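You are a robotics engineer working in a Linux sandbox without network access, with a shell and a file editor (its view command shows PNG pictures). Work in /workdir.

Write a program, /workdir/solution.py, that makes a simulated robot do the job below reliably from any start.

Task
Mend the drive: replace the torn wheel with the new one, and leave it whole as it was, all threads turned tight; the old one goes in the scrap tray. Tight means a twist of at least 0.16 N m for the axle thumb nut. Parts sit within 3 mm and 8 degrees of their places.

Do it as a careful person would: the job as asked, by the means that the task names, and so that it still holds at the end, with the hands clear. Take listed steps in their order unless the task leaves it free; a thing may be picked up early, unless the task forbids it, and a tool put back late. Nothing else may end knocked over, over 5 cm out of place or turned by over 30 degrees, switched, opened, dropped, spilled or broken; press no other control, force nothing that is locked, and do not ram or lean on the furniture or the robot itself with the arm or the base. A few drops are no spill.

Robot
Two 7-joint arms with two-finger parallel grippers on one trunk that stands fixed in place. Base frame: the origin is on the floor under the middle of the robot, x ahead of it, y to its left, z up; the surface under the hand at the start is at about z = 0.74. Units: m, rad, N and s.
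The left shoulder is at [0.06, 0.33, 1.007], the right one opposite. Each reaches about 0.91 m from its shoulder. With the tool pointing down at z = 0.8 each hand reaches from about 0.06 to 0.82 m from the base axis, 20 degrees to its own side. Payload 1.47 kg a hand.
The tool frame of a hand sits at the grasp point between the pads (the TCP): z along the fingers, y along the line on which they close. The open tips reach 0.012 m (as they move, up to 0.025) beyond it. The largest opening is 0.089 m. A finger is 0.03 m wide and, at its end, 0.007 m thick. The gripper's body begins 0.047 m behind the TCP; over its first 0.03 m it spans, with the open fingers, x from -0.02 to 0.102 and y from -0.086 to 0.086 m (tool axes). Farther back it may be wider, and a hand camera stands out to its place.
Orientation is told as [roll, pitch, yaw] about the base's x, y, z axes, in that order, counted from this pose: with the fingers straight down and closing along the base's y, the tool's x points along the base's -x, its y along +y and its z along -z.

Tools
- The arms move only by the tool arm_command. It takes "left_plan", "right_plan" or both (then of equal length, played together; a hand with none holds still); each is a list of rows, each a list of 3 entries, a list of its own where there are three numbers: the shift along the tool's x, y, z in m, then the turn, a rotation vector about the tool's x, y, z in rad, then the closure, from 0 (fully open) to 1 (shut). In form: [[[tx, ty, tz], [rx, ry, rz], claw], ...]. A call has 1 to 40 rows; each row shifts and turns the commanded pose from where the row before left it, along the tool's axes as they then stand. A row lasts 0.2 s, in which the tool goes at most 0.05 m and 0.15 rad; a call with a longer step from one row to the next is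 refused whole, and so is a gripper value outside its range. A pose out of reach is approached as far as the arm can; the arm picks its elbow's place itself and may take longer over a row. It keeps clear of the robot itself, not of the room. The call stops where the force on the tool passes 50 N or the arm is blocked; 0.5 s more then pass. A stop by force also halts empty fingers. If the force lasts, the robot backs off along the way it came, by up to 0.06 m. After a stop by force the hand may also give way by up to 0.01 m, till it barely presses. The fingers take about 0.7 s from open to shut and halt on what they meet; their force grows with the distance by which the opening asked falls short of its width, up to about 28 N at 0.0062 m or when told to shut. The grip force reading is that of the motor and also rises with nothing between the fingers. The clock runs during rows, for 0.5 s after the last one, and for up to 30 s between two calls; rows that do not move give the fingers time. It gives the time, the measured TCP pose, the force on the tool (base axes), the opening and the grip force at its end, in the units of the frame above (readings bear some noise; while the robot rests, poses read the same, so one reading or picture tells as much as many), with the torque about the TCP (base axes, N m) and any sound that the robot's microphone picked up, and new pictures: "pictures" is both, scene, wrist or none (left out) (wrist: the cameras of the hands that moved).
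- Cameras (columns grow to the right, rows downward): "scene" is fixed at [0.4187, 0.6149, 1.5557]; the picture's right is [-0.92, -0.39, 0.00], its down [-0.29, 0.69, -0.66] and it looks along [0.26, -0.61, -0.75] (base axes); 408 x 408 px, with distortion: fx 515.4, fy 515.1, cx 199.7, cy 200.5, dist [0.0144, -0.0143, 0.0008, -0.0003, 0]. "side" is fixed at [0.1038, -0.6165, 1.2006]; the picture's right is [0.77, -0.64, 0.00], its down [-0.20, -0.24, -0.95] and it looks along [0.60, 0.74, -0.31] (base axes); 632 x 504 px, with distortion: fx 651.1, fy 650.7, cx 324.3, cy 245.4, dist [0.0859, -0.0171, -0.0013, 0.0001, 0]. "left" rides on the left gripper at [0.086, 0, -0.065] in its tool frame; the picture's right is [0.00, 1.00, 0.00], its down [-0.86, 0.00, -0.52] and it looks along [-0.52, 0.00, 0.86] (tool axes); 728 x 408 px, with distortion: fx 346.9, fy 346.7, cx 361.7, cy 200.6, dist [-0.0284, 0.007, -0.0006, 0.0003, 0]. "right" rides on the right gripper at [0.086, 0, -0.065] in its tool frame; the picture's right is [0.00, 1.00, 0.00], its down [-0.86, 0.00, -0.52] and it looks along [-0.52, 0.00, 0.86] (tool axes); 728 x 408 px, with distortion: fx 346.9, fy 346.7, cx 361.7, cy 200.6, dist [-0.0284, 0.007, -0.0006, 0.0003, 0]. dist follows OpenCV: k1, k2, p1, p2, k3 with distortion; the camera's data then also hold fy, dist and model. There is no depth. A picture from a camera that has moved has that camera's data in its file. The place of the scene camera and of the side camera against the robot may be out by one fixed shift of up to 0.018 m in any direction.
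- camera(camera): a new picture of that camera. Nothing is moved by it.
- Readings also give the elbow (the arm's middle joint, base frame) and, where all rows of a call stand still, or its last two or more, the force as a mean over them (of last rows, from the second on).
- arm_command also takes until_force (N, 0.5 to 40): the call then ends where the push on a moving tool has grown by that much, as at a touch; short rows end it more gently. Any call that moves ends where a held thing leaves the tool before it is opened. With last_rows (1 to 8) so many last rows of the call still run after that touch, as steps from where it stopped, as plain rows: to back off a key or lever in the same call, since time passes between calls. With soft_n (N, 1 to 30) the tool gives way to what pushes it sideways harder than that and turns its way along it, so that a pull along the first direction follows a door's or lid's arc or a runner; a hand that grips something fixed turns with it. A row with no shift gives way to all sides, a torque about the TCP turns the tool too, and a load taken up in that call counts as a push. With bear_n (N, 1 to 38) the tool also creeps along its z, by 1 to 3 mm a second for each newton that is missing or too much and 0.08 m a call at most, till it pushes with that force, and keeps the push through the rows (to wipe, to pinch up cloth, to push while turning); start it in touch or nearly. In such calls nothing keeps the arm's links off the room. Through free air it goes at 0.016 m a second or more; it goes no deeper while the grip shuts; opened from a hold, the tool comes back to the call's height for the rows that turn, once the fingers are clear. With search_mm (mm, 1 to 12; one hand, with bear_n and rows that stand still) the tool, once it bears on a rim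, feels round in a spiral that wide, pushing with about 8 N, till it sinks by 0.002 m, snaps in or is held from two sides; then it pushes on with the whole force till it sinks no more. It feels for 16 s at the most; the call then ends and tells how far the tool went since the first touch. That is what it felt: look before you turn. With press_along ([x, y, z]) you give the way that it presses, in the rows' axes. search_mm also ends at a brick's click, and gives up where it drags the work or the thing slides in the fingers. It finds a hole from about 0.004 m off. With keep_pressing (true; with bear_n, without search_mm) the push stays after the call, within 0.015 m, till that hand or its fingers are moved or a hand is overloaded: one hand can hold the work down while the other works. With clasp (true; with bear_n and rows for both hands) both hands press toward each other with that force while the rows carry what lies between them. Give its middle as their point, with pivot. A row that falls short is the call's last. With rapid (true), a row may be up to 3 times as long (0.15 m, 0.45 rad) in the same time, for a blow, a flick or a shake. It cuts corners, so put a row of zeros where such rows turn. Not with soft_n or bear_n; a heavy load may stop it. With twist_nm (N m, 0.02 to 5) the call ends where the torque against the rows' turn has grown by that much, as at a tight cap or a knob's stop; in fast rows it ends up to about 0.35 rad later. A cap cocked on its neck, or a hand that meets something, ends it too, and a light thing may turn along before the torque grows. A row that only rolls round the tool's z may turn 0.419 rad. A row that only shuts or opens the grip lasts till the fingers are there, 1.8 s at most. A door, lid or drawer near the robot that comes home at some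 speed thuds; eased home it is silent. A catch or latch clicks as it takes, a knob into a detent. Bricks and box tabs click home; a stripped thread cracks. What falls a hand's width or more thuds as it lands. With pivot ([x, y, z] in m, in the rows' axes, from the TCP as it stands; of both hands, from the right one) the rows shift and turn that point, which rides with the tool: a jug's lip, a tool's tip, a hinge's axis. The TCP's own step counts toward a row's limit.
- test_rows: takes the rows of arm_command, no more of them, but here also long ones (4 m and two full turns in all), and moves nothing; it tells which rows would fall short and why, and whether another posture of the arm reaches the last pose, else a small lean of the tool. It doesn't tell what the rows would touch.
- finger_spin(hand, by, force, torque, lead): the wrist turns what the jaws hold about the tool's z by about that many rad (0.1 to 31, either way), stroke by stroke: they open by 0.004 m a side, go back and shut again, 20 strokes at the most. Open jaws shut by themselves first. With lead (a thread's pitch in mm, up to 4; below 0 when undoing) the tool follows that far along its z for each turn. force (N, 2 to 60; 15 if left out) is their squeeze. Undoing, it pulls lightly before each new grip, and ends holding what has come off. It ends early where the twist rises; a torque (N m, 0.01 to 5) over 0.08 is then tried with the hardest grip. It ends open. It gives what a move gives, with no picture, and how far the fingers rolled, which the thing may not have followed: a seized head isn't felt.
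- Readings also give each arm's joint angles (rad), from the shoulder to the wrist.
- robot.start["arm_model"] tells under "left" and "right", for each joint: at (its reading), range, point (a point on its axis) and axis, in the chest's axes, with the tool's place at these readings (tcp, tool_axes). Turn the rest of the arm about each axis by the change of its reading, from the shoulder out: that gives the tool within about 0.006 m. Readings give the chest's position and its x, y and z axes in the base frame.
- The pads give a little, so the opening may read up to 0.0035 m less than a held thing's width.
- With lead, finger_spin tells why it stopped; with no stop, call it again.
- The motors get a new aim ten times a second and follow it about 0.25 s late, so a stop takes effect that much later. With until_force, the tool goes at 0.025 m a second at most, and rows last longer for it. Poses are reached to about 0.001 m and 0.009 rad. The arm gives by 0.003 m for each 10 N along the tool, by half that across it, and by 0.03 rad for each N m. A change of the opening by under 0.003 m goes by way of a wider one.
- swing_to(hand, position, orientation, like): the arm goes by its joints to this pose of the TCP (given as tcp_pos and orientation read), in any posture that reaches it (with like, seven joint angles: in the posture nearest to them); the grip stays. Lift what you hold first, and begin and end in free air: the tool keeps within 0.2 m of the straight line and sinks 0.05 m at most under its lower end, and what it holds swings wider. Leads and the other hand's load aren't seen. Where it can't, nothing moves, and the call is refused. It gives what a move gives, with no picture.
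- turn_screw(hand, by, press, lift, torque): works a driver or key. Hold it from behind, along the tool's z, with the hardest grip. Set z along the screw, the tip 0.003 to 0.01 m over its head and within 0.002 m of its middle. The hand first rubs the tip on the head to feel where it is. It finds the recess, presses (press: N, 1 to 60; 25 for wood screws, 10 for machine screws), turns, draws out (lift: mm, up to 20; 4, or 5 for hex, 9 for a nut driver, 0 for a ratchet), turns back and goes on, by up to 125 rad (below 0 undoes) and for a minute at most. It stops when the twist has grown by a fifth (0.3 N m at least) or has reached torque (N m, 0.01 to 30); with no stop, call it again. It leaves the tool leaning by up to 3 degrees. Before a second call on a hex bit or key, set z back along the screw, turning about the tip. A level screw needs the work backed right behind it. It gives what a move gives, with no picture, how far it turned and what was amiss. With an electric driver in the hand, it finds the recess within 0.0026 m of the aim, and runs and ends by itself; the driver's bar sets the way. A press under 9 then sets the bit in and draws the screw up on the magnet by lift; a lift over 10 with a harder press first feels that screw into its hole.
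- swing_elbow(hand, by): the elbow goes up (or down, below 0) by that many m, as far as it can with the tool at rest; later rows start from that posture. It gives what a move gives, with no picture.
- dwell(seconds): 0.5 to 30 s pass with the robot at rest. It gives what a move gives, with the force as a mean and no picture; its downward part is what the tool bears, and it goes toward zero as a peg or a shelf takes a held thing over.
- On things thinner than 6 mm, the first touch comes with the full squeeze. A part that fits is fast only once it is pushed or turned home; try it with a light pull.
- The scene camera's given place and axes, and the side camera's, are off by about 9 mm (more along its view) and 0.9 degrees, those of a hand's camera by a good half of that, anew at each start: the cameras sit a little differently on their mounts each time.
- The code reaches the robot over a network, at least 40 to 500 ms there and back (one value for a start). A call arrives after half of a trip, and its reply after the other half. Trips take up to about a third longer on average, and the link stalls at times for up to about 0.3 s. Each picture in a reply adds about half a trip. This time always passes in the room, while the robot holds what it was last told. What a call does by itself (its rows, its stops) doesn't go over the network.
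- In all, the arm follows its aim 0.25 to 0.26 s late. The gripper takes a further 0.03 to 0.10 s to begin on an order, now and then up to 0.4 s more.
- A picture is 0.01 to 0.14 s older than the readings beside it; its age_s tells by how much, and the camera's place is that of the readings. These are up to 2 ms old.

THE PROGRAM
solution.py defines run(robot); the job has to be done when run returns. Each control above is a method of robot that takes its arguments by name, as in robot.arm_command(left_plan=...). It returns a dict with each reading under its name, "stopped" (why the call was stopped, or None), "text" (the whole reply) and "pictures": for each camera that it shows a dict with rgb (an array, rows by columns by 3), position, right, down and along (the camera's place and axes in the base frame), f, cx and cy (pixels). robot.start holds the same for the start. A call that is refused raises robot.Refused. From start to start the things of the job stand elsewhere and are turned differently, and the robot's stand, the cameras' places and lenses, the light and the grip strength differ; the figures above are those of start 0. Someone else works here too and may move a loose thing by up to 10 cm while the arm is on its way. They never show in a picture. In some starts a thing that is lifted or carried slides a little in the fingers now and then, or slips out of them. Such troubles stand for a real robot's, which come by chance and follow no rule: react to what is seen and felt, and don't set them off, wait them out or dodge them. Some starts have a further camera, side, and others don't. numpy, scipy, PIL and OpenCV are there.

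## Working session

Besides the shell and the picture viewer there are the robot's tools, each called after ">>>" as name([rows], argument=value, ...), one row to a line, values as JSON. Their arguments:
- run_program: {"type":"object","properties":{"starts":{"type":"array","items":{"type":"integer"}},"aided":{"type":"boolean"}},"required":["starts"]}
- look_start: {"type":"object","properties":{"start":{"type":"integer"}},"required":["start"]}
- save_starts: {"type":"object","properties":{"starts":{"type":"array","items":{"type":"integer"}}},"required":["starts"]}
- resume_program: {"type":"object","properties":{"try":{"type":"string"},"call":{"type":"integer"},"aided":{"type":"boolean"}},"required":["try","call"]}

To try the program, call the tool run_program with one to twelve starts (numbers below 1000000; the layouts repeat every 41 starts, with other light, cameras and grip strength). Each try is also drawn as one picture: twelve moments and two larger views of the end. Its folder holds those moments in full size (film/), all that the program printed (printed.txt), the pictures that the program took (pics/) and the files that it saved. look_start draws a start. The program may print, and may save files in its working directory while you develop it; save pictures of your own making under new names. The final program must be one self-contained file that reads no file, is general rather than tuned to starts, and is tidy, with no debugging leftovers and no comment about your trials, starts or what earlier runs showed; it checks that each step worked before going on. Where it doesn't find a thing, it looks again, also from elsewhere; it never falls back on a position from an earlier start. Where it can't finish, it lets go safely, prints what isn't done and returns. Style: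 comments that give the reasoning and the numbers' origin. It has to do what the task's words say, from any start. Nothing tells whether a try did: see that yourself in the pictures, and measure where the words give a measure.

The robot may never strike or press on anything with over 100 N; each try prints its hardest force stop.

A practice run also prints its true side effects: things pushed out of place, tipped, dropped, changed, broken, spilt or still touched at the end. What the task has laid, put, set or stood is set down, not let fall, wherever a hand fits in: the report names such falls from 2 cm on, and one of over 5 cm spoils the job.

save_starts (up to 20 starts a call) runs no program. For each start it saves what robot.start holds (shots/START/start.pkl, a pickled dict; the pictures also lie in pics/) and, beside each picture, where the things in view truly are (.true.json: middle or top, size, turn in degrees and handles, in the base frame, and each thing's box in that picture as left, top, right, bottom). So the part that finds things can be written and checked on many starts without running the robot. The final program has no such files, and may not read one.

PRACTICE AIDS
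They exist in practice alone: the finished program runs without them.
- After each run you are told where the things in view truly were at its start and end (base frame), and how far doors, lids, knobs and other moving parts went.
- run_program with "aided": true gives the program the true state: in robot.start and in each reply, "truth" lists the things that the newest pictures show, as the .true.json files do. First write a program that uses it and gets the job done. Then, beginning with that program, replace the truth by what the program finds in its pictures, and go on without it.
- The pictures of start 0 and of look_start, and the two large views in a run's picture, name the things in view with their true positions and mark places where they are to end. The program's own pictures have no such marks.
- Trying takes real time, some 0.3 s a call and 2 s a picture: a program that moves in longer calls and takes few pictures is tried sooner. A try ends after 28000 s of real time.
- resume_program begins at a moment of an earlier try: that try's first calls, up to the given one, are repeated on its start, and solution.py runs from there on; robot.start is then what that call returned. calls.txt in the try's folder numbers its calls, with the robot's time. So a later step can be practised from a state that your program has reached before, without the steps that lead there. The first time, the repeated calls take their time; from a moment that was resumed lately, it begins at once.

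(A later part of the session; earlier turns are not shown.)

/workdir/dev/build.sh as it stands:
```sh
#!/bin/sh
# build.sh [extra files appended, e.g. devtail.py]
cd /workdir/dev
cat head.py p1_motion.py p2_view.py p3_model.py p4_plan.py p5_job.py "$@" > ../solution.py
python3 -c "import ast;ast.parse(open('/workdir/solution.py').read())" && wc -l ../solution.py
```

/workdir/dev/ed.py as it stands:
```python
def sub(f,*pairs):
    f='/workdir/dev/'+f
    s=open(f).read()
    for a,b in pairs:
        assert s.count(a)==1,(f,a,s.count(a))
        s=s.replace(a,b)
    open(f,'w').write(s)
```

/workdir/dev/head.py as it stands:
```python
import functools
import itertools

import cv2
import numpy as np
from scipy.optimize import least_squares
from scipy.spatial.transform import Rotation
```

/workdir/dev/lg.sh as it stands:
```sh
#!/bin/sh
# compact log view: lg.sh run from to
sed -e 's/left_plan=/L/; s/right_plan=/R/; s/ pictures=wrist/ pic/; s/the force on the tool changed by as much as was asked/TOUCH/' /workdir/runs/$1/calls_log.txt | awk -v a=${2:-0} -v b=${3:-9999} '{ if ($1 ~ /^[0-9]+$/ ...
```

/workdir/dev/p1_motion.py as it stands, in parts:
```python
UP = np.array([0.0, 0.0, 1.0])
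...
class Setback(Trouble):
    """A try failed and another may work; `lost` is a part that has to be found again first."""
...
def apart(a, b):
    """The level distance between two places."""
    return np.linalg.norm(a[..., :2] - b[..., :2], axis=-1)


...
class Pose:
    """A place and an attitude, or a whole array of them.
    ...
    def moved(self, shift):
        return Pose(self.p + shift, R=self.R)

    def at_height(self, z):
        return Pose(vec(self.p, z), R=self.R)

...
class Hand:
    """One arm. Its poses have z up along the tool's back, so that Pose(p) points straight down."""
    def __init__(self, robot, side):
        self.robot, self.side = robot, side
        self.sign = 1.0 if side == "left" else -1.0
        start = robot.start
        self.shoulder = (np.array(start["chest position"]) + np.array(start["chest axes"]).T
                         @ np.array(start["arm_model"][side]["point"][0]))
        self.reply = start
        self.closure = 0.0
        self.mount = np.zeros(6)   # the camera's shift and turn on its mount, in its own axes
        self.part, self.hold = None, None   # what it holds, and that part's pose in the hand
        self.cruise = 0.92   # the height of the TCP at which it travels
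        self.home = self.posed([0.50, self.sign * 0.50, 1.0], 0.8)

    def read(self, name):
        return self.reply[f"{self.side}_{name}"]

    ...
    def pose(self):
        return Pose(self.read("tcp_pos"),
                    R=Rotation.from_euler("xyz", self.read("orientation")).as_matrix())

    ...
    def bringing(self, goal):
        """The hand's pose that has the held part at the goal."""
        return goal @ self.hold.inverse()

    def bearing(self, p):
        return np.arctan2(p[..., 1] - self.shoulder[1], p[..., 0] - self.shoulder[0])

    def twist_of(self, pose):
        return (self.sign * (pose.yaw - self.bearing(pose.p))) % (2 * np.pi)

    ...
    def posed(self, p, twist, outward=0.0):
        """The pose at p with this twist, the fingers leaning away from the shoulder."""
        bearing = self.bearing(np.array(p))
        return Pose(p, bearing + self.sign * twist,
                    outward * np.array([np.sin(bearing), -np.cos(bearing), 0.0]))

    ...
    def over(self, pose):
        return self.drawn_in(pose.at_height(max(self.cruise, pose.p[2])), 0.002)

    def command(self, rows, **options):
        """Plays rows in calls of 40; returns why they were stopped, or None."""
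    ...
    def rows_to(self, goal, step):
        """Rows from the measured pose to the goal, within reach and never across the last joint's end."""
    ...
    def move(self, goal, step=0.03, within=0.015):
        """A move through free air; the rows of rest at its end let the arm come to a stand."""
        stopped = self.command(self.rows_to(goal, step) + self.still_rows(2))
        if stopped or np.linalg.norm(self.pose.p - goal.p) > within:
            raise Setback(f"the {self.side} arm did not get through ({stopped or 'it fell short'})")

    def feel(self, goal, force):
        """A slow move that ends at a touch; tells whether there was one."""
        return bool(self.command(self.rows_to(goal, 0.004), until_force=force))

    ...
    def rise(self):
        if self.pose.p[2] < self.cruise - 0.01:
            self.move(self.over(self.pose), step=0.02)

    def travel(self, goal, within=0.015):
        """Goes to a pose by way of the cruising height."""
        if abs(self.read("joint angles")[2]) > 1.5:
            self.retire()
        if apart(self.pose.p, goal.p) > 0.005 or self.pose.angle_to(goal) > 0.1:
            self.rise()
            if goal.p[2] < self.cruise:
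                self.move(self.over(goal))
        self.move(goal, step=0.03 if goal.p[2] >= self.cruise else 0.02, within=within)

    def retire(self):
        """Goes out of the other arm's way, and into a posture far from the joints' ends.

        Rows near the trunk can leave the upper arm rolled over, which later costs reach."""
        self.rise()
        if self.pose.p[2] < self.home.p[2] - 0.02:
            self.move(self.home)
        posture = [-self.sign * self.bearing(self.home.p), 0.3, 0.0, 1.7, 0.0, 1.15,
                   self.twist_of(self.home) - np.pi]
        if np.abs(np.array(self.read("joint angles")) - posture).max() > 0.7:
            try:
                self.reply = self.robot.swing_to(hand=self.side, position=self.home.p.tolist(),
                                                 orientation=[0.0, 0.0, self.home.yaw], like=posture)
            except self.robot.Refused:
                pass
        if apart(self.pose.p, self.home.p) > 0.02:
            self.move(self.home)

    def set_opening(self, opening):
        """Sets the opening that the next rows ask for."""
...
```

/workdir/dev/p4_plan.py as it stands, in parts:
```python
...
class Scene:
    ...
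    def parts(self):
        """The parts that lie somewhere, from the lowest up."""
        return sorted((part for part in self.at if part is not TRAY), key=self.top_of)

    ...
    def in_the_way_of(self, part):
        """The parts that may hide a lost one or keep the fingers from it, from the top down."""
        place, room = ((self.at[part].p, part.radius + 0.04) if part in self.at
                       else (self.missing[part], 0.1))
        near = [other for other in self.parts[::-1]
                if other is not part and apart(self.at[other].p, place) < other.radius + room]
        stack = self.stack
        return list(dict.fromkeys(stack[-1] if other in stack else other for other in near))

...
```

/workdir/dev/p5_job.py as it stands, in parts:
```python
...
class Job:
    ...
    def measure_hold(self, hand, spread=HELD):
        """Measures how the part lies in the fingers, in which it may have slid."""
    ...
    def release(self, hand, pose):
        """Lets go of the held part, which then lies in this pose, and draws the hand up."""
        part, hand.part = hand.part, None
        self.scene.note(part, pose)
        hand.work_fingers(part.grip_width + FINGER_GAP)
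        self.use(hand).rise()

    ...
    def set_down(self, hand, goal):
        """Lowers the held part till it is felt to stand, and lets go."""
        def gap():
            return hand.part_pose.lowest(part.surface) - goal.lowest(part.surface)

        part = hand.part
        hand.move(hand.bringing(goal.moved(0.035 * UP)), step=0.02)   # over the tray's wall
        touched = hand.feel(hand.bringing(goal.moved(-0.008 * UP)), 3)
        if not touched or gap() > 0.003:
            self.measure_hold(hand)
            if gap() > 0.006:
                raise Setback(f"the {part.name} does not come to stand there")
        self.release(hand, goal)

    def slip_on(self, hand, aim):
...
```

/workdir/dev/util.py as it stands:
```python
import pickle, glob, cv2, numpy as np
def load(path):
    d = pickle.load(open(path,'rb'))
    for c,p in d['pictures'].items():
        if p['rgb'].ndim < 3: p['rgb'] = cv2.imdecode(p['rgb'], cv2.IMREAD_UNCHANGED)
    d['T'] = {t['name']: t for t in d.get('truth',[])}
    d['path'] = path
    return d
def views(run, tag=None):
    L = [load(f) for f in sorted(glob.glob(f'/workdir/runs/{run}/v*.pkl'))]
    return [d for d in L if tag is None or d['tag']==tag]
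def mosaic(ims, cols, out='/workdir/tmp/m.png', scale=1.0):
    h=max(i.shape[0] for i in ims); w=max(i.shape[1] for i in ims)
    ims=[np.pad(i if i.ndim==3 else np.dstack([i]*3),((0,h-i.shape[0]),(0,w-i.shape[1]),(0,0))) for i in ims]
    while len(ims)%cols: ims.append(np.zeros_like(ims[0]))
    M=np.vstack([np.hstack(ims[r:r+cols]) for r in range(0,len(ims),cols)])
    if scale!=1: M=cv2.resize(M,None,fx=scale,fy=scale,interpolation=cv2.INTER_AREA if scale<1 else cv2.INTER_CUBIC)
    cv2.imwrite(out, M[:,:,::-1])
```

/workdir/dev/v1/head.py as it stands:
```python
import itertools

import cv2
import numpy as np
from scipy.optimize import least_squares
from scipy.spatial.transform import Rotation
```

```bash
cd /workdir/dev; ./lg.sh 020_start62 89 118 215 | sed -e 's/ Tz [-0-9.]*//'; ./lg.sh 020_start70 258 265 215 | sed -e 's/ Tz [-0-9.]*//'
```

```text
89 404.8 take/approach/feel  R9 until_force=6 [0.5299, -0.0841, 0.778] [0.016, 0.19, 2.252] F [0.2, -0.4, 0.4] w 0.0467 j237 1.0 -1.189 0.86  | 
      # GRIP nut lean 11 rel 100 a 6 d 3.3
90 406.2 shift/take/work_fingers  R2 [0.5298, -0.084, 0.7779] [0.016, 0.19, 2.252] F [0.1, -0.8, 0.0] w 0.0323 j237 0.998 -1.189 0.86  | 
91 409.0 lift/rise/move  R10 [0.5296, -0.085, 0.9197] [0.016, 0.19, 2.252] F [1.1, -1.2, -0.9] w 0.0323 j237 0.852 -1.468 0.92  | 
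92 410.0 take/measure_hold/look  R1 pic [0.5296, -0.0851, 0.9196] [0.016, 0.19, 2.252] F [-0.7, 0.5, -0.1] w 0.0323 j237 0.852 -1.468 0.92  | 
      # hold nut [0.89] [ 15.8   0.1 -20.2] rel 99.8 err [-1.1  0.5 -1.1] yaw 0.0 tilt 89 truth [0.528, -0.083, 0.898] tilt 90
93 419.2 deliver/travel/move  R40 [0.5577, -0.1773, 0.9183] [0.005, 1.025, -1.109] F [0.5, 0.5, -0.3] w 0.0323 j237 -0.806 -2.204 -2.035  | 
94 420.6 deliver/travel/move  R3 [0.5586, -0.1798, 0.9188] [0.009, 1.04, -1.033] F [0.7, -0.3, -0.1] w 0.0323 j237 -0.864 -2.211 -2.04  | 
95 421.6 deliver/measure_hold/look  R1 pic [0.5585, -0.1797, 0.9189] [0.009, 1.04, -1.035] F [-0.9, -0.7, 0.2] w 0.0323 j237 -0.862 -2.211 -2.04  | 
      # hold nut [0.73] [ 16.2  -0.4 -19.8] rel 99.7 err [ 0.2 -0.7 -2. ] yaw 0.0 tilt 40 truth [0.551, -0.167, 0.903] tilt 41
      # LAND nut tip 40 lean 60
96 424.3 deliver/set_down/move  R8 [0.5583, -0.1796, 0.8051] [0.007, 1.049, -1.035] F [-0.1, -0.5, -0.3] w 0.0323 j237 -1.047 -2.316 -2.149  | 
97 427.0 deliver/set_down/feel  R12 until_force=3 [0.5588, -0.1789, 0.7799] [0.012, 1.04, -1.035] F [-0.2, -0.1, -0.2] w 0.0323 j237 -1.094 -2.325 -2.159  | stopped in row 9 (right hand): TOUCH; the commande
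98 428.0 set_down/measure_hold/look  R1 pic [0.5574, -0.1787, 0.7801] [-0.002, 1.042, -1.047] F [1.3, 0.4, 0.8] w 0.0323 j237 -1.094 -2.325 -2.154  | 
      # hold nut [0.74] [ 16.1  -0.4 -19.9] rel 99.6 err [-0.1 -0.6 -1.7] yaw 0.0 tilt 40 truth [0.55, -0.166, 0.764] tilt 41
      # PRINT Trying again: the nut does not come to stand there.
99 430.9 rise/move  R9 [0.5595, -0.1801, 0.919] [-0.003, 1.046, -1.047] F [0.3, -0.1, -0.1] w 0.0323 j237 -0.89 -2.178 -2.014  | 
100 438.9 travel/retire/move  R36 [0.4979, -0.4982, 1.0009] [0.004, 0.002, -1.166] F [0.1, 0.3, 0.6] w 0.0323 j237 0.042 -2.168 -2.375  | 
101 442.4 lookouts/travel/retire swing_to [0.4997, -0.5002, 0.9999] [0.002, 0.003, -1.166] F [-0.5, -0.2, 0.6] w 0.0323 j237 0.016 -2.588 -2.354  | 
102 446.8 lookouts/travel/move  R18 [0.4611, -0.0388, 0.998] [-0.001, 0.001, 0.022] F [0.4, 0.2, -0.2] w 0.0323 j237 -0.169 -1.957 -2.41  | 
103 447.8 free_place/lookouts/look  R1 pic [0.4612, -0.0391, 0.9981] [-0.001, 0.001, 0.022] F [-0.3, -0.2, -0.2] w 0.0323 j237 -0.169 -1.958 -2.41  | 
105 453.2 travel/retire/move  R18 [0.5012, -0.5018, 1.0017] [-0.003, -0.002, -1.166] F [-0.2, -0.5, -0.2] w 0.0323 j237 0.01 -2.367 -2.351  | 
106 462.1 deliver/travel/move  R40 [0.5542, -0.1603, 0.9194] [0.007, 1.037, -1.386] F [-0.1, -0.1, 0.1] w 0.0323 j237 -0.595 -2.206 -2.079  | 
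107 463.1 deliver/measure_hold/look  R1 pic [0.5542, -0.1604, 0.9195] [0.007, 1.037, -1.386] F [-0.4, -0.4, -0.2] w 0.0323 j237 -0.595 -2.206 -2.079  | 
      # hold nut [0.73] [ 16.3  -0.5 -19.9] rel 99.6 err [-0.7 -0.7 -1.5] yaw 0.0 tilt 40 truth [0.552, -0.146, 0.903] tilt 41
      # LAND nut tip 40 lean 60
108 465.7 deliver/set_down/move  R8 [0.5542, -0.1632, 0.8055] [0.002, 1.042, -1.395] F [-1.1, -0.1, -0.6] w 0.0323 j237 -0.834 -2.325 -2.204  | 
109 469.0 deliver/set_down/feel  R12 until_force=3 [0.5512, -0.1612, 0.7695] [0.002, 1.042, -1.393] F [1.1, 0.2, 0.6] w 0.0323 j237 -0.911 -2.361 -2.246  | stopped in row 12 (right hand): TOUCH; the command
110 470.4 set_down/release/work_fingers  R2 [0.5512, -0.1612, 0.7695] [0.002, 1.042, -1.393] F [0.1, 0.6, 0.4] w 0.0475 j237 -0.911 -2.361 -2.246  | 
111 473.2 release/rise/move  R10 [0.5507, -0.1619, 0.9191] [0.004, 1.042, -1.393] F [0.2, 0.7, -1.1] w 0.0475 j237 -0.592 -2.194 -2.086  | 
112 482.0 travel/retire/move  R40 [0.5012, -0.4995, 1.0004] [-0.001, -0.003, -1.166] F [0.2, 0.7, -0.8] w 0.0882 j237 0.017 -2.267 -2.353  | 
113 485.5 inspect/travel/retire swing_to [0.5002, -0.4998, 0.9999] [0.001, -0.003, -1.164] F [-0.2, 0.1, 0.6] w 0.0882 j237 0.014 -2.988 -2.346  | 
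114 489.3 inspect/travel/move  R15 [0.554, -0.1539, 0.9212] [0.0, 0.007, -0.26] F [0.6, 0.3, 0.0] w 0.0882 j237 -0.339 -2.258 -2.334  | 
115 490.3 search/inspect/look  R1 pic [0.5539, -0.1541, 0.9212] [0.0, 0.007, -0.26] F [-1.0, -0.5, -0.2] w 0.0882 j237 -0.337 -2.258 -2.334  | 
116 494.4 travel/retire/move  R15 [0.4973, -0.5011, 0.9994] [0.009, 0.0, -1.171] F [0.1, -0.1, -0.2] w 0.0882 j237 0.033 -2.492 -2.367  | 
117 498.2 inspect/travel/retire swing_to [0.5001, -0.5002, 1.0007] [0.002, 0.003, -1.173] F [0.5, 0.3, -0.1] w 0.0882 j237 0.016 -2.47 -2.349  | 
118 502.8 inspect/travel/move  R19 [0.5511, -0.1529, 0.9178] [-0.002, -0.005, -1.655] F [0.2, -0.8, 0.5] w 0.0882 j237 -0.351 -2.21 -0.909  | 
258 803.2 deliver/travel/move  R40 [0.5485, -0.1413, 0.9208] [0.007, 0.841, -1.466] F [0.3, -0.8, 0.0] w 0.0307 j237 0.288 -0.372 -2.192  | 
259 806.8 deliver/travel/move  R14 [0.5815, -0.1765, 0.9202] [0.005, 1.033, -0.692] F [-0.3, -0.5, -0.7] w 0.0307 j237 1.038 -0.185 -2.41  | 
260 807.7 deliver/measure_hold/look  R1 pic [0.5815, -0.1765, 0.9203] [0.005, 1.033, -0.692] F [1.1, 0.2, -0.3] w 0.0307 j237 1.037 -0.185 -2.41  | 
      # hold nut [0.73] [ 14.9  -0.  -19.2] rel 99.5 err [ 0.7 -0.5 -1.3] yaw 0.0 tilt 40 truth [0.57, -0.167, 0.905] tilt 41
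      # LAND nut tip 40 lean 59
261 810.3 deliver/set_down/move  R8 [0.5816, -0.1776, 0.8025] [0.0, 1.04, -0.702] F [-0.5, -0.5, -0.7] w 0.0307 j237 1.196 -0.161 -2.527  | 
262 813.4 deliver/set_down/feel  R11 until_force=3 [0.5797, -0.1758, 0.7678] [-0.002, 1.04, -0.703] F [-0.3, 0.1, -0.2] w 0.0307 j237 1.255 -0.147 -2.548  | stopped in row 11 (right hand): TOUCH; the command
263 814.7 set_down/release/work_fingers  R2 [0.5797, -0.1758, 0.7677] [-0.002, 1.04, -0.703] F [-0.2, 0.2, -0.6] w 0.0466 j237 1.255 -0.147 -2.548  | 
264 817.5 release/rise/move  R10 [0.5789, -0.1757, 0.919] [-0.002, 1.04, -0.702] F [0.4, 0.5, 0.9] w 0.0466 j237 1.018 -0.096 -2.393  | 
265 821.2 inspect/travel/move  R15 [0.5743, -0.1721, 0.9196] [-0.001, -0.003, -0.297] F [0.3, 1.2, 0.1] w 0.0887 j237 0.279 -0.312 -2.615  | 
```

```bash
cd /workdir/dev; python3 - <<'EOF'
from util import *
ims=[cv2.imread(f)[:,:,::-1] for f in ('/workdir/start0/pics/000_side.png','/workdir/start0/pics/000_scene.png')]
ims.append(cv2.imread(sorted(glob.glob('/workdir/runs/020_start62/film/*'))[-1])[:,:,::-1])
print(sorted(glob.glob('/workdir/runs/020_start62/film/*')))
mosaic(ims,3)
EOF
```

```text
['/workdir/runs/020_start62/film/00_0s.png', '/workdir/runs/020_start62/film/01_25s.png', '/workdir/runs/020_start62/film/02_52s.png', '/workdir/runs/020_start62/film/03_75s.png', '/workdir/runs/020_start62/film/04_240s.png', '/workdir/runs/020_start62/film/05_321s.png', '/workdir/runs/020_start62/film/06_406s.png', '/workdir/runs/020_start62/film/07_509s.png', '/workdir/runs/020_start62/film/08_633s.png', '/workdir/runs/020_start62/film/09_779s.png', '/workdir/runs/020_start62/film/10_964s.png', '/workdir/runs/020_start62/film/11_1181s.png']
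```

View /workdir/tmp/m.png

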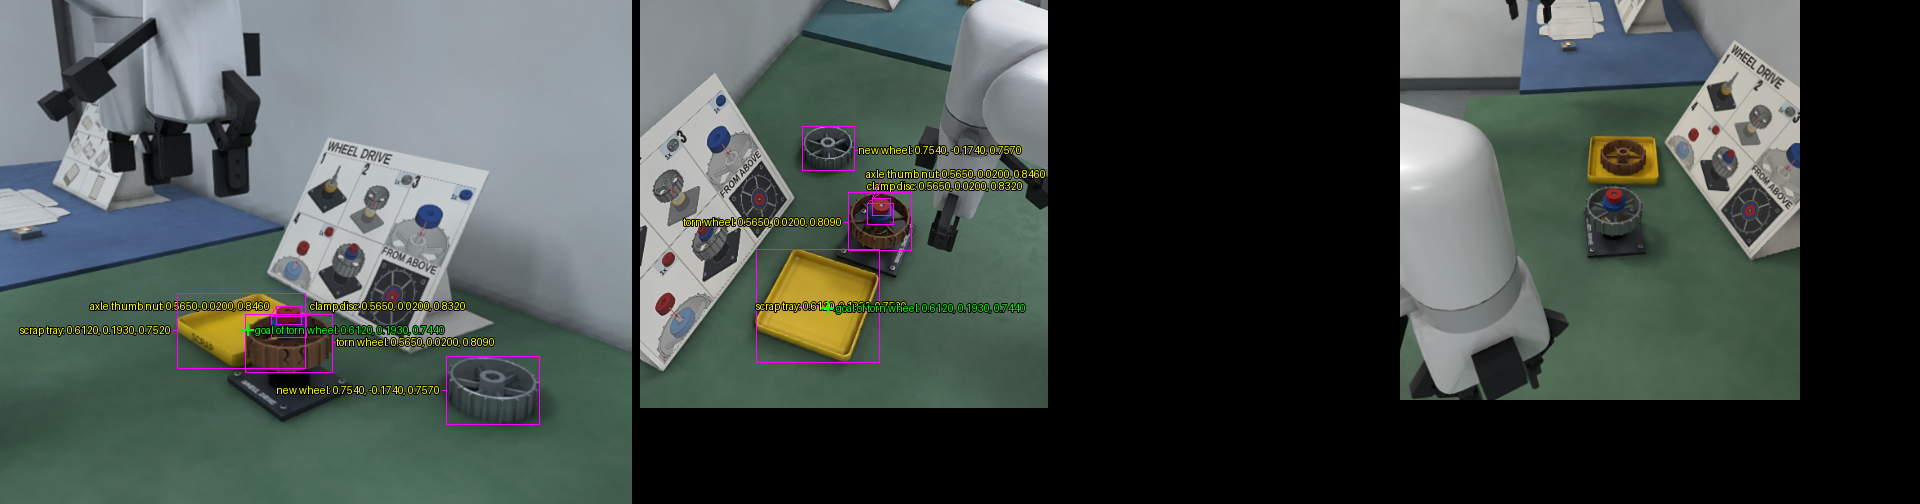

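```bash
cd /workdir/dev; cat > /tmp/e.py <<'EOF'
import sys; sys.path.insert(0,'/workdir/dev')
from ed import sub
sub('p1_motion.py',
('''        self.home = self.posed([0.50, self.sign * 0.50, 1.0], 0.8)
''','''        self.blocked = False   # whether a move has failed since the arm was last put in order
        # Beside the work, and so far out that the first and third joints' axes are not in line.
        self.home = self.posed([0.58, self.sign * 0.58, 1.0], 0.8)
'''),
('''            raise Setback(f"the {self.side} arm did not get through''','''            self.blocked = True
            raise Setback(f"the {self.side} arm did not get through'''),
('''        if abs(self.read("joint angles")[2]) > 1.5:
            self.retire()
''','''        upper_arm_roll, forearm_roll = self.read("joint angles")[2:5:2]
        if self.blocked or max(abs(upper_arm_roll), abs(forearm_roll)) > 1.5:
            self.retire()
'''),
('''        Rows near the trunk can leave the upper arm rolled over, which later costs reach."""
        self.rise()
        if self.pose.p[2] < self.home.p[2] - 0.02:
            self.move(self.home)
        posture = [-self.sign * self.bearing(self.home.p), 0.3, 0.0, 1.7, 0.0, 1.15,
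                   self.twist_of(self.home) - np.pi]
''','''        Rows can leave the upper arm or the forearm rolled over, after which they soon meet a
        joint's end. Only a swing undoes that, and as it may sink by 0.05 m it starts high up."""
        self.rise()
        if self.pose.p[2] < self.home.p[2] - 0.02:
            self.command(self.rows_to(self.home, 0.03))
        if self.pose.p[2] < self.home.p[2] - 0.02:
            self.command(self.rows_to(self.over(self.pose.at_height(1.05)), 0.03))
        posture = [-self.sign * self.bearing(self.home.p), 0.35, 0.0, 1.6, 0.0, 1.15,
                   self.twist_of(self.home) - np.pi]
'''),
('''        if apart(self.pose.p, self.home.p) > 0.02:
            self.move(self.home)
''','''        if apart(self.pose.p, self.home.p) > 0.02:
            self.move(self.home)
        self.blocked = False
'''))
sub('p4_plan.py',
('''        """The parts that may hide a lost one or keep the fingers from it, from the top down."""
        place, room = ((self.at[part].p, part.radius + 0.04) if part in self.at
                       else (self.missing[part], 0.1))
        near = [other for other in self.parts[::-1]
                if other is not part and apart(self.at[other].p, place) < other.radius + room]
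        stack = self.stack
''','''        """The parts that may keep the fingers from it; a lost one may hide under those on the axle."""
        stack = self.stack
        if part in self.missing:
            return stack[-1:]
        near = [other for other in self.parts[::-1] if other is not part
                and apart(self.at[other].p, self.at[part].p) < other.radius + part.radius + 0.04]
'''))
sub('p5_job.py',
('''        touched = hand.feel(hand.bringing(goal.moved(-0.008 * UP)), 3)
        if not touched or gap() > 0.003:
            self.measure_hold(hand)
            if gap() > 0.006:
                raise Setback(f"the {part.name} does not come to stand there")
        self.release(hand, goal)
''','''        for _ in range(3):   # so light a touch is now and then felt in free air
            touched = hand.feel(hand.bringing(goal.moved(-0.008 * UP)), 3)
            if not touched or gap() > 0.003:
                self.measure_hold(hand)
            if gap() < 0.006:
                return self.release(hand, goal)
        raise Setback(f"the {part.name} does not come to stand there")
'''))
EOF
python3 /tmp/e.py; cat > rt1.py <<'EOF'

def run(robot):
    np.set_printoptions(precision=2,suppress=True)
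    h=Hand(robot,'right') if 'arm_model' in robot.start else None
    print(h.read('joint angles'))
    for twist in (4.8,3.4,2.0,0.6):
        h.travel(h.over(h.posed([.5465,-.127,.74],twist)),within=.06); print(h.reply['time_s'],h.pose.p,round(h.twist,2),h.read('joint angles'))
    h.retire(); print(h.reply['time_s'],h.pose.p,h.read('joint angles'))
    rng=np.random.default_rng(0)
    for k in range(8):
        p=np.array([rng.uniform(.42,.62),rng.uniform(-.35,-.2),.94]); tw=rng.uniform(.6,5.6); a=rng.uniform(0,6.3)
        q=Pose(p,h.bearing(p)-tw,1.05*np.array([np.cos(a),np.sin(a),0]))
        try:
            h.travel(h.over(q)); print('lean',h.reply['time_s'],h.read('joint angles'))
            h.travel(h.over(h.posed(p,4.8)),within=.06); print('   up',h.reply['time_s'],h.read('joint angles'))
            h.travel(h.over(h.posed(p,.6)),within=.06); print('   up',h.reply['time_s'],h.read('joint angles'))
        except Trouble as e: print(e,h.reply['time_s'],h.read('joint angles'))
    h.retire(); print(h.reply['time_s'],h.pose.p,h.read('joint angles'))
EOF
./build.sh rt1.py
```

```text
1710 ../solution.py
```

>>> resume_program(try="020_start93", call=54)

```text
start 93: the program ran to its end; ended at 561 s after 47 calls; force stops 0; side effects: none; picture: runs/021_start93/film.png
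truly, at the start (base frame, m): new wheel middle [0.748, -0.392, 0.757], turned -85.0 degrees; clamp disc middle [0.715, -0.13, 0.832], turned -90.0 degrees; axle thumb nut middle [0.715, -0.13, 0.846], turned -90.0 degrees; torn wheel middle [0.715, -0.13, 0.809], turned -90.0 degrees; scrap top [0.707, 0.13, 0.744], turned -61.0 degrees
truly, at the end (base frame, m): new wheel middle [0.748, -0.392, 0.757], turned -85.0 degrees; clamp disc middle [0.715, -0.13, 0.832], turned -90.0 degrees; axle thumb nut middle [0.553, -0.132, 0.748], turned 112.0 degrees; torn wheel middle [0.715, -0.13, 0.809], turned -90.0 degrees; scrap top [0.707, 0.13, 0.744], turned -61.0 degrees; colour tile middle [0.655, 0.82, 0.749], turned -82.0 degrees
[-0.103, 1.194, 1.463, 1.087, 1.955, -1.649, -3.058]
317.8 [ 0.55 -0.13  0.92] 4.8 [0.283, 0.237, 0.124, 1.892, -0.042, 1.019, 1.686]
321.1 [ 0.55 -0.13  0.92] 3.4 [0.157, 0.239, 0.258, 1.89, -0.068, 1.018, 0.305]
324.4 [ 0.55 -0.13  0.92] 2.0 [-0.019, 0.257, 0.452, 1.888, -0.127, 1.025, -1.051]
327.6 [ 0.55 -0.13  0.92] 0.6 [-0.162, 0.279, 0.614, 1.887, -0.192, 1.031, -2.409]
331.5 [ 0.58 -0.58  1.  ] [-0.599, 0.36, 0.185, 1.489, -0.065, 1.302, -2.302]
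lean 337.6 [-0.782, 0.449, 0.499, 1.831, 0.735, 1.456, -2.955]
   up 348.1 [-1.81, -0.894, 1.475, 1.95, 0.904, 1.407, 1.019]
   up 355.2 [-2.03, -0.197, 2.014, 2.012, 0.208, 1.054, -2.693]
lean 375.5 [-1.293, -0.944, 1.682, 2.297, 2.377, 0.169, -1.185]
   up 399.8 [0.201, 0.236, 0.023, 1.826, -0.005, 1.079, 1.656]
   up 406.8 [-0.173, 0.257, 0.435, 1.826, -0.122, 1.084, -2.452]
lean 418.0 [-0.147, 0.225, -0.021, 2.089, 1.07, 1.353, 0.572]
   up 421.2 [0.148, 0.073, 0.105, 2.033, -0.009, 1.033, 1.66]
   up 428.3 [0.016, 0.077, 0.243, 2.033, -0.021, 1.035, -2.524]
lean 440.0 [-0.197, 1.1, 0.009, 0.613, 0.363, 2.435, 1.098]
   up 444.2 [0.103, 0.227, -0.141, 1.84, 0.035, 1.075, 1.628]
   up 451.3 [-0.253, 0.232, 0.246, 1.84, -0.059, 1.077, -2.496]
lean 457.8 [0.396, 0.99, 0.042, 0.845, -0.716, 2.131, -0.843]
   up 465.5 [0.213, 0.246, -0.108, 1.813, 0.03, 1.086, 1.637]
   up 472.8 [-0.166, 0.25, 0.311, 1.822, -0.087, 1.077, -2.48]
lean 483.7 [-0.953, -0.867, 1.508, 2.585, 2.656, -0.305, -1.197]
   up 503.5 [-0.239, -0.332, 0.223, 2.452, 0.082, 1.012, 1.592]
   up 510.8 [0.358, -0.34, -0.337, 2.449, -0.133, 1.018, -2.426]
lean 524.3 [-0.148, 0.265, -0.209, 2.033, 1.061, 1.433, 1.51]
   up 528.6 [0.197, 0.079, -0.122, 2.028, 0.017, 1.033, 1.644]
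   up 535.9 [0.044, 0.072, 0.037, 2.035, -0.007, 1.031, -2.534]
lean 546.1 [0.346, 1.044, 0.157, 0.731, -0.654, 2.313, 1.042]
   up 550.4 [-0.122, 0.141, 0.29, 1.957, -0.04, 1.052, 1.682]
   up 557.7 [-0.417, 0.164, 0.606, 1.953, -0.106, 1.054, -2.457]
560.8 [ 0.58 -0.58  1.  ] [-0.67, 0.363, 0.272, 1.485, -0.096, 1.307, -2.285]
```

```bash
cd /workdir/dev; grep -n "blocked" p1_motion.py; ./build.sh; python3 -m pyflakes ../solution.py 2>&1 | head; awk 'length>100' ../solution.py | wc -l; awk 'length>110 {print FNR": "length}' ../solution.py; python3 - <<'EOF'
import re,ast
src=open('/workdir/solution.py').read(); t=ast.parse(src)
names=[n.name for n in ast.walk(t) if isinstance(n,(ast.FunctionDef,ast.ClassDef))]
names+=[x.id for n in t.body if isinstance(n,ast.Assign) for tg in n.targets for x in ast.walk(tg) if isinstance(x,ast.Name)]
names+=[x.attr for x in ast.walk(t) if isinstance(x,ast.Attribute) and isinstance(x.ctx,ast.Store)]
for n in sorted(set(names)):
    c=len(re.findall(r'\b'+n+r'\b',src))
    if c<=1: print('unused',n)
EOF
```

```text
130:        self.blocked = False   # whether a move has failed since the arm was last put in order
234:            self.blocked = True
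254:        if self.blocked or max(abs(upper_arm_roll), abs(forearm_roll)) > 1.5:
282:        self.blocked = False
1692 ../solution.py
python3.13: No module named pyflakes
56
1163: 112
1398: 111
unused __add__
unused __matmul__
```

```bash
cd /workdir/dev; mkdir -p v2 && cp head.py p[1-5]_m*.py p2_view.py p4_plan.py p5_job.py v2/; for f in p1_motion p2_view p3_model p4_plan p5_job; do awk -v f=$f 'length>100 {print f":"FNR": "$0}' $f.py; done
```

```text
p1_motion:44:     return Rotation.from_rotvec(np.reshape(rotvec, (-1, 3))).as_matrix().reshape(*np.shape(rotvec), 3)
p1_motion:105:         return np.arctan2(self.R[..., 1, 0] - self.R[..., 0, 1], self.R[..., 0, 0] + self.R[..., 1, 1])
p1_motion:203:         """Rows from the measured pose to the goal, within reach and never across the last joint's end."""
p1_motion:211:         length = np.linalg.norm(goal.p - origin.p) + WRIST_TO_TCP * max(origin.tilt, goal.tilt) * swing
p1_motion:277:                                                  orientation=[0.0, 0.0, self.home.yaw], like=posture)
p2_view:22:         return cv2.split(cv2.cvtColor(cv2.GaussianBlur(image, (0, 0), 0.8) / 255, cv2.COLOR_RGB2HSV))
p3_model:139:             shell(0.009, self.hub_radius, 0.0, self.height), shell(0.051, self.radius, 0.0, self.height),
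p3_model:143:                      + Marks(lugs, out, along, 0.001) + Marks(*circle(self.hub_radius, self.height, 24)))
p3_model:179:         """A sight line passes the wall if it is on its other side once it is as high as the brim."""
p3_model:198: DRIVE_RINGS = [("red", 0.016, 0.005, 0.016), ("blue", 0.0, 0.017, 0.023), ("brown", -0.012, 0.050, 0.055)]
p3_model:240:         spots = pixels[:, None] + (shifts + np.reshape(offset, (-1, 1)))[..., None] * normals[:, None]
p3_model:326:     grid = np.stack([*np.meshgrid(cells, cells), np.zeros((len(cells),) * 2)], -1) + vec(centre, foot)
p3_model:337:         share = cv2.filter2D(paint * seen, -1, kernel) / np.maximum(cv2.filter2D(seen, -1, kernel), 0.6)
p3_model:339:     score, grid = (a[margin:-margin, margin:-margin] for a in (cv2.GaussianBlur(score, (0, 0), 0.7), grid))
p3_model:385:     points = rims.reshape(-1, 3) @ np.stack([np.cross(side, toward), side, toward], 1) + middles[:, None]
p3_model:393:     return np.mean(seen * np.maximum(1 - distances[direction, row, column] / slack, 0), 1), seen.mean(1)
p3_model:414:         blur = 0.5 * part.radius * view.focal[0] / np.linalg.norm(view.eye - vec((low + high) / 2, TABLE))
p3_model:424:     sunk = TABLE - middles[:, 2] + part.radius * np.hypot(*axes[:, :2].T) + 0.005 * np.abs(axes[:, 2])
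p3_model:434:             middles[better], axes[better], scores[better] = tries[0][better], tries[1][better], tried[better]
p3_model:446:             pose = Pose(middles[0], np.arctan2(axis[1], axis[0]), lean_of(axis)) @ Pose(-part.middle)
p3_model:450:         unlike = (np.linalg.norm(middles - middles[0], axis=1) > 0.005) | (np.abs(axes @ axes[0]) < 0.97)
p3_model:466:     spread = np.array([0.006] * 3 + [0.01] * 3 + ([1e-4, 1e-4, 0.005] if known else [0.02, 0.02, 0.05]))
p4_plan:52:     return poses.moved(-poses.place(part.middle) * (1 - UP) - np.outer(poses.lowest(part.surface), UP)), costs
p4_plan:62:     leans = np.radians(np.arange(-30, 31, 10) if isinstance(part, Wheel) else np.arange(-180, 180, 10))
p4_plan:72:     costs += 150 * np.abs(aside) + 3 * (1 - depth) + 4 * (depth < 0) + 2 * ~is_square(poses.inverse())
p4_plan:79:     body = np.concatenate([plate, HOUSING.surface, *(shell(0.0, radius, top, top) for radius, top in (
p4_plan:81:         *(shell(0.0, 0.005, 0.014, 0.014) + screw for screw in slab((-0.05, 0.05), (-0.055, 0.055), 0.0))])
p4_plan:210:             self.over_tray(self.at[part]) or not self.is_flat(part, self.at[part]))] + list(self.missing)
p4_plan:222:         """The parts that may keep the fingers from it; a lost one may hide under those on the axle."""
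p4_plan:242:         """The other things, with their poses, that may stand between a hand's camera and this one."""
p4_plan:253:                                                 for other, pose in self.at.items() if other is not but)])
p4_plan:261:         """Of the hand's poses for gripping or letting go of a part at a place: the best and its cost.
p4_plan:268:         costs = (costs + lean_cost(poses) + 80 * np.maximum(0.012 - spare, 0) + 20 * np.maximum(spare - 0.25, 0)
p4_plan:272:         which = np.nonzero(np.isfinite(costs) & (spare > 0) & (twist > TWIST_MIN) & (twist < TWIST_MAX))
p4_plan:282:         costs += sum(0.4 * ~Relief(around).clears(outline, margin) for margin in (0.006, 0.012, 0.018))
p5_job:6: NUT_GRIP = NUT.grip_middle + (tip_length(NUT.grip_width) - NUT.grip_depth) * UP   # the TCP over its foot
p5_job:23:         self.hands = [Hand(robot, "left"), Hand(robot, "right")]   # later: nearest to the drive first
p5_job:56:         """A rough place is enough here; the hands' cameras give a better one than the fixed ones."""
p5_job:79:         """Calibrates both hands' cameras on the drive, and measures the axle with the nearer one."""
p5_job:98:         """Looks for a thing where it was, then flat on the mat and in the tray; notes it if it is there."""
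p5_job:116:             things = [thing for thing in things if not self.recognise(view, thing, MAT_MIDDLE, MAT_HALF)]
p5_job:138:         """Looks where a part was lost, then wherever its colour shows, then round drive and tray."""
p5_job:142:                    if place[0] < scene.back and apart(self.nearest_hand(place).shoulder, place) < 0.8)
p5_job:143:         for place in itertools.chain([scene.missing[part]], patches, [scene.axle.p, scene.at[TRAY].p]):
p5_job:185:         patch = np.concatenate([circle(r, 0.0, 24)[0] for r in np.linspace(0.01, part.radius + 0.035, 5)])
p5_job:186:         cells = cells[(apart(cells, scene.axle.p) > 0.11 + part.radius) & (apart(cells, taker.shoulder) < 0.66)
p5_job:187:                       & Relief(scene.points(part)).clears(cells[:, None] + patch + 0.002 * UP, 0.004)]
p5_job:312:         """Lowers the held part over the stud and down to its seat, and lets go; tells if it could."""
p5_job:338:         for height in np.linspace(STUD_TOP - 0.004, seat - 0.003, 2 + int((STUD_TOP - seat) / 0.02)):
p5_job:366:         """About seven turns, of which a call makes three; it ends holding the nut once it is off."""
p5_job:377:         """Tight is what the wrist feels as the twist asked for while the nut is seen on the disc."""
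p5_job:399:                           + ("cannot be got at" if wanted[0] in scene.at else "is nowhere to be seen"))
p5_job:403:               + ("axle." if scene.over_axle(place) else "tray." if scene.over_tray(place) else "mat."))
p5_job:417:                         and thing is not hand.part and (thing is TRAY or thing not in scene.missing)]:
p5_job:452:         """Sets down what is still held, on the mat or else on what is under it; takes the hands away."""
p5_job:480:     print("Not done: " + "; ".join(undone) + "." if undone else "The drive is mended and its nut is tight.")
```

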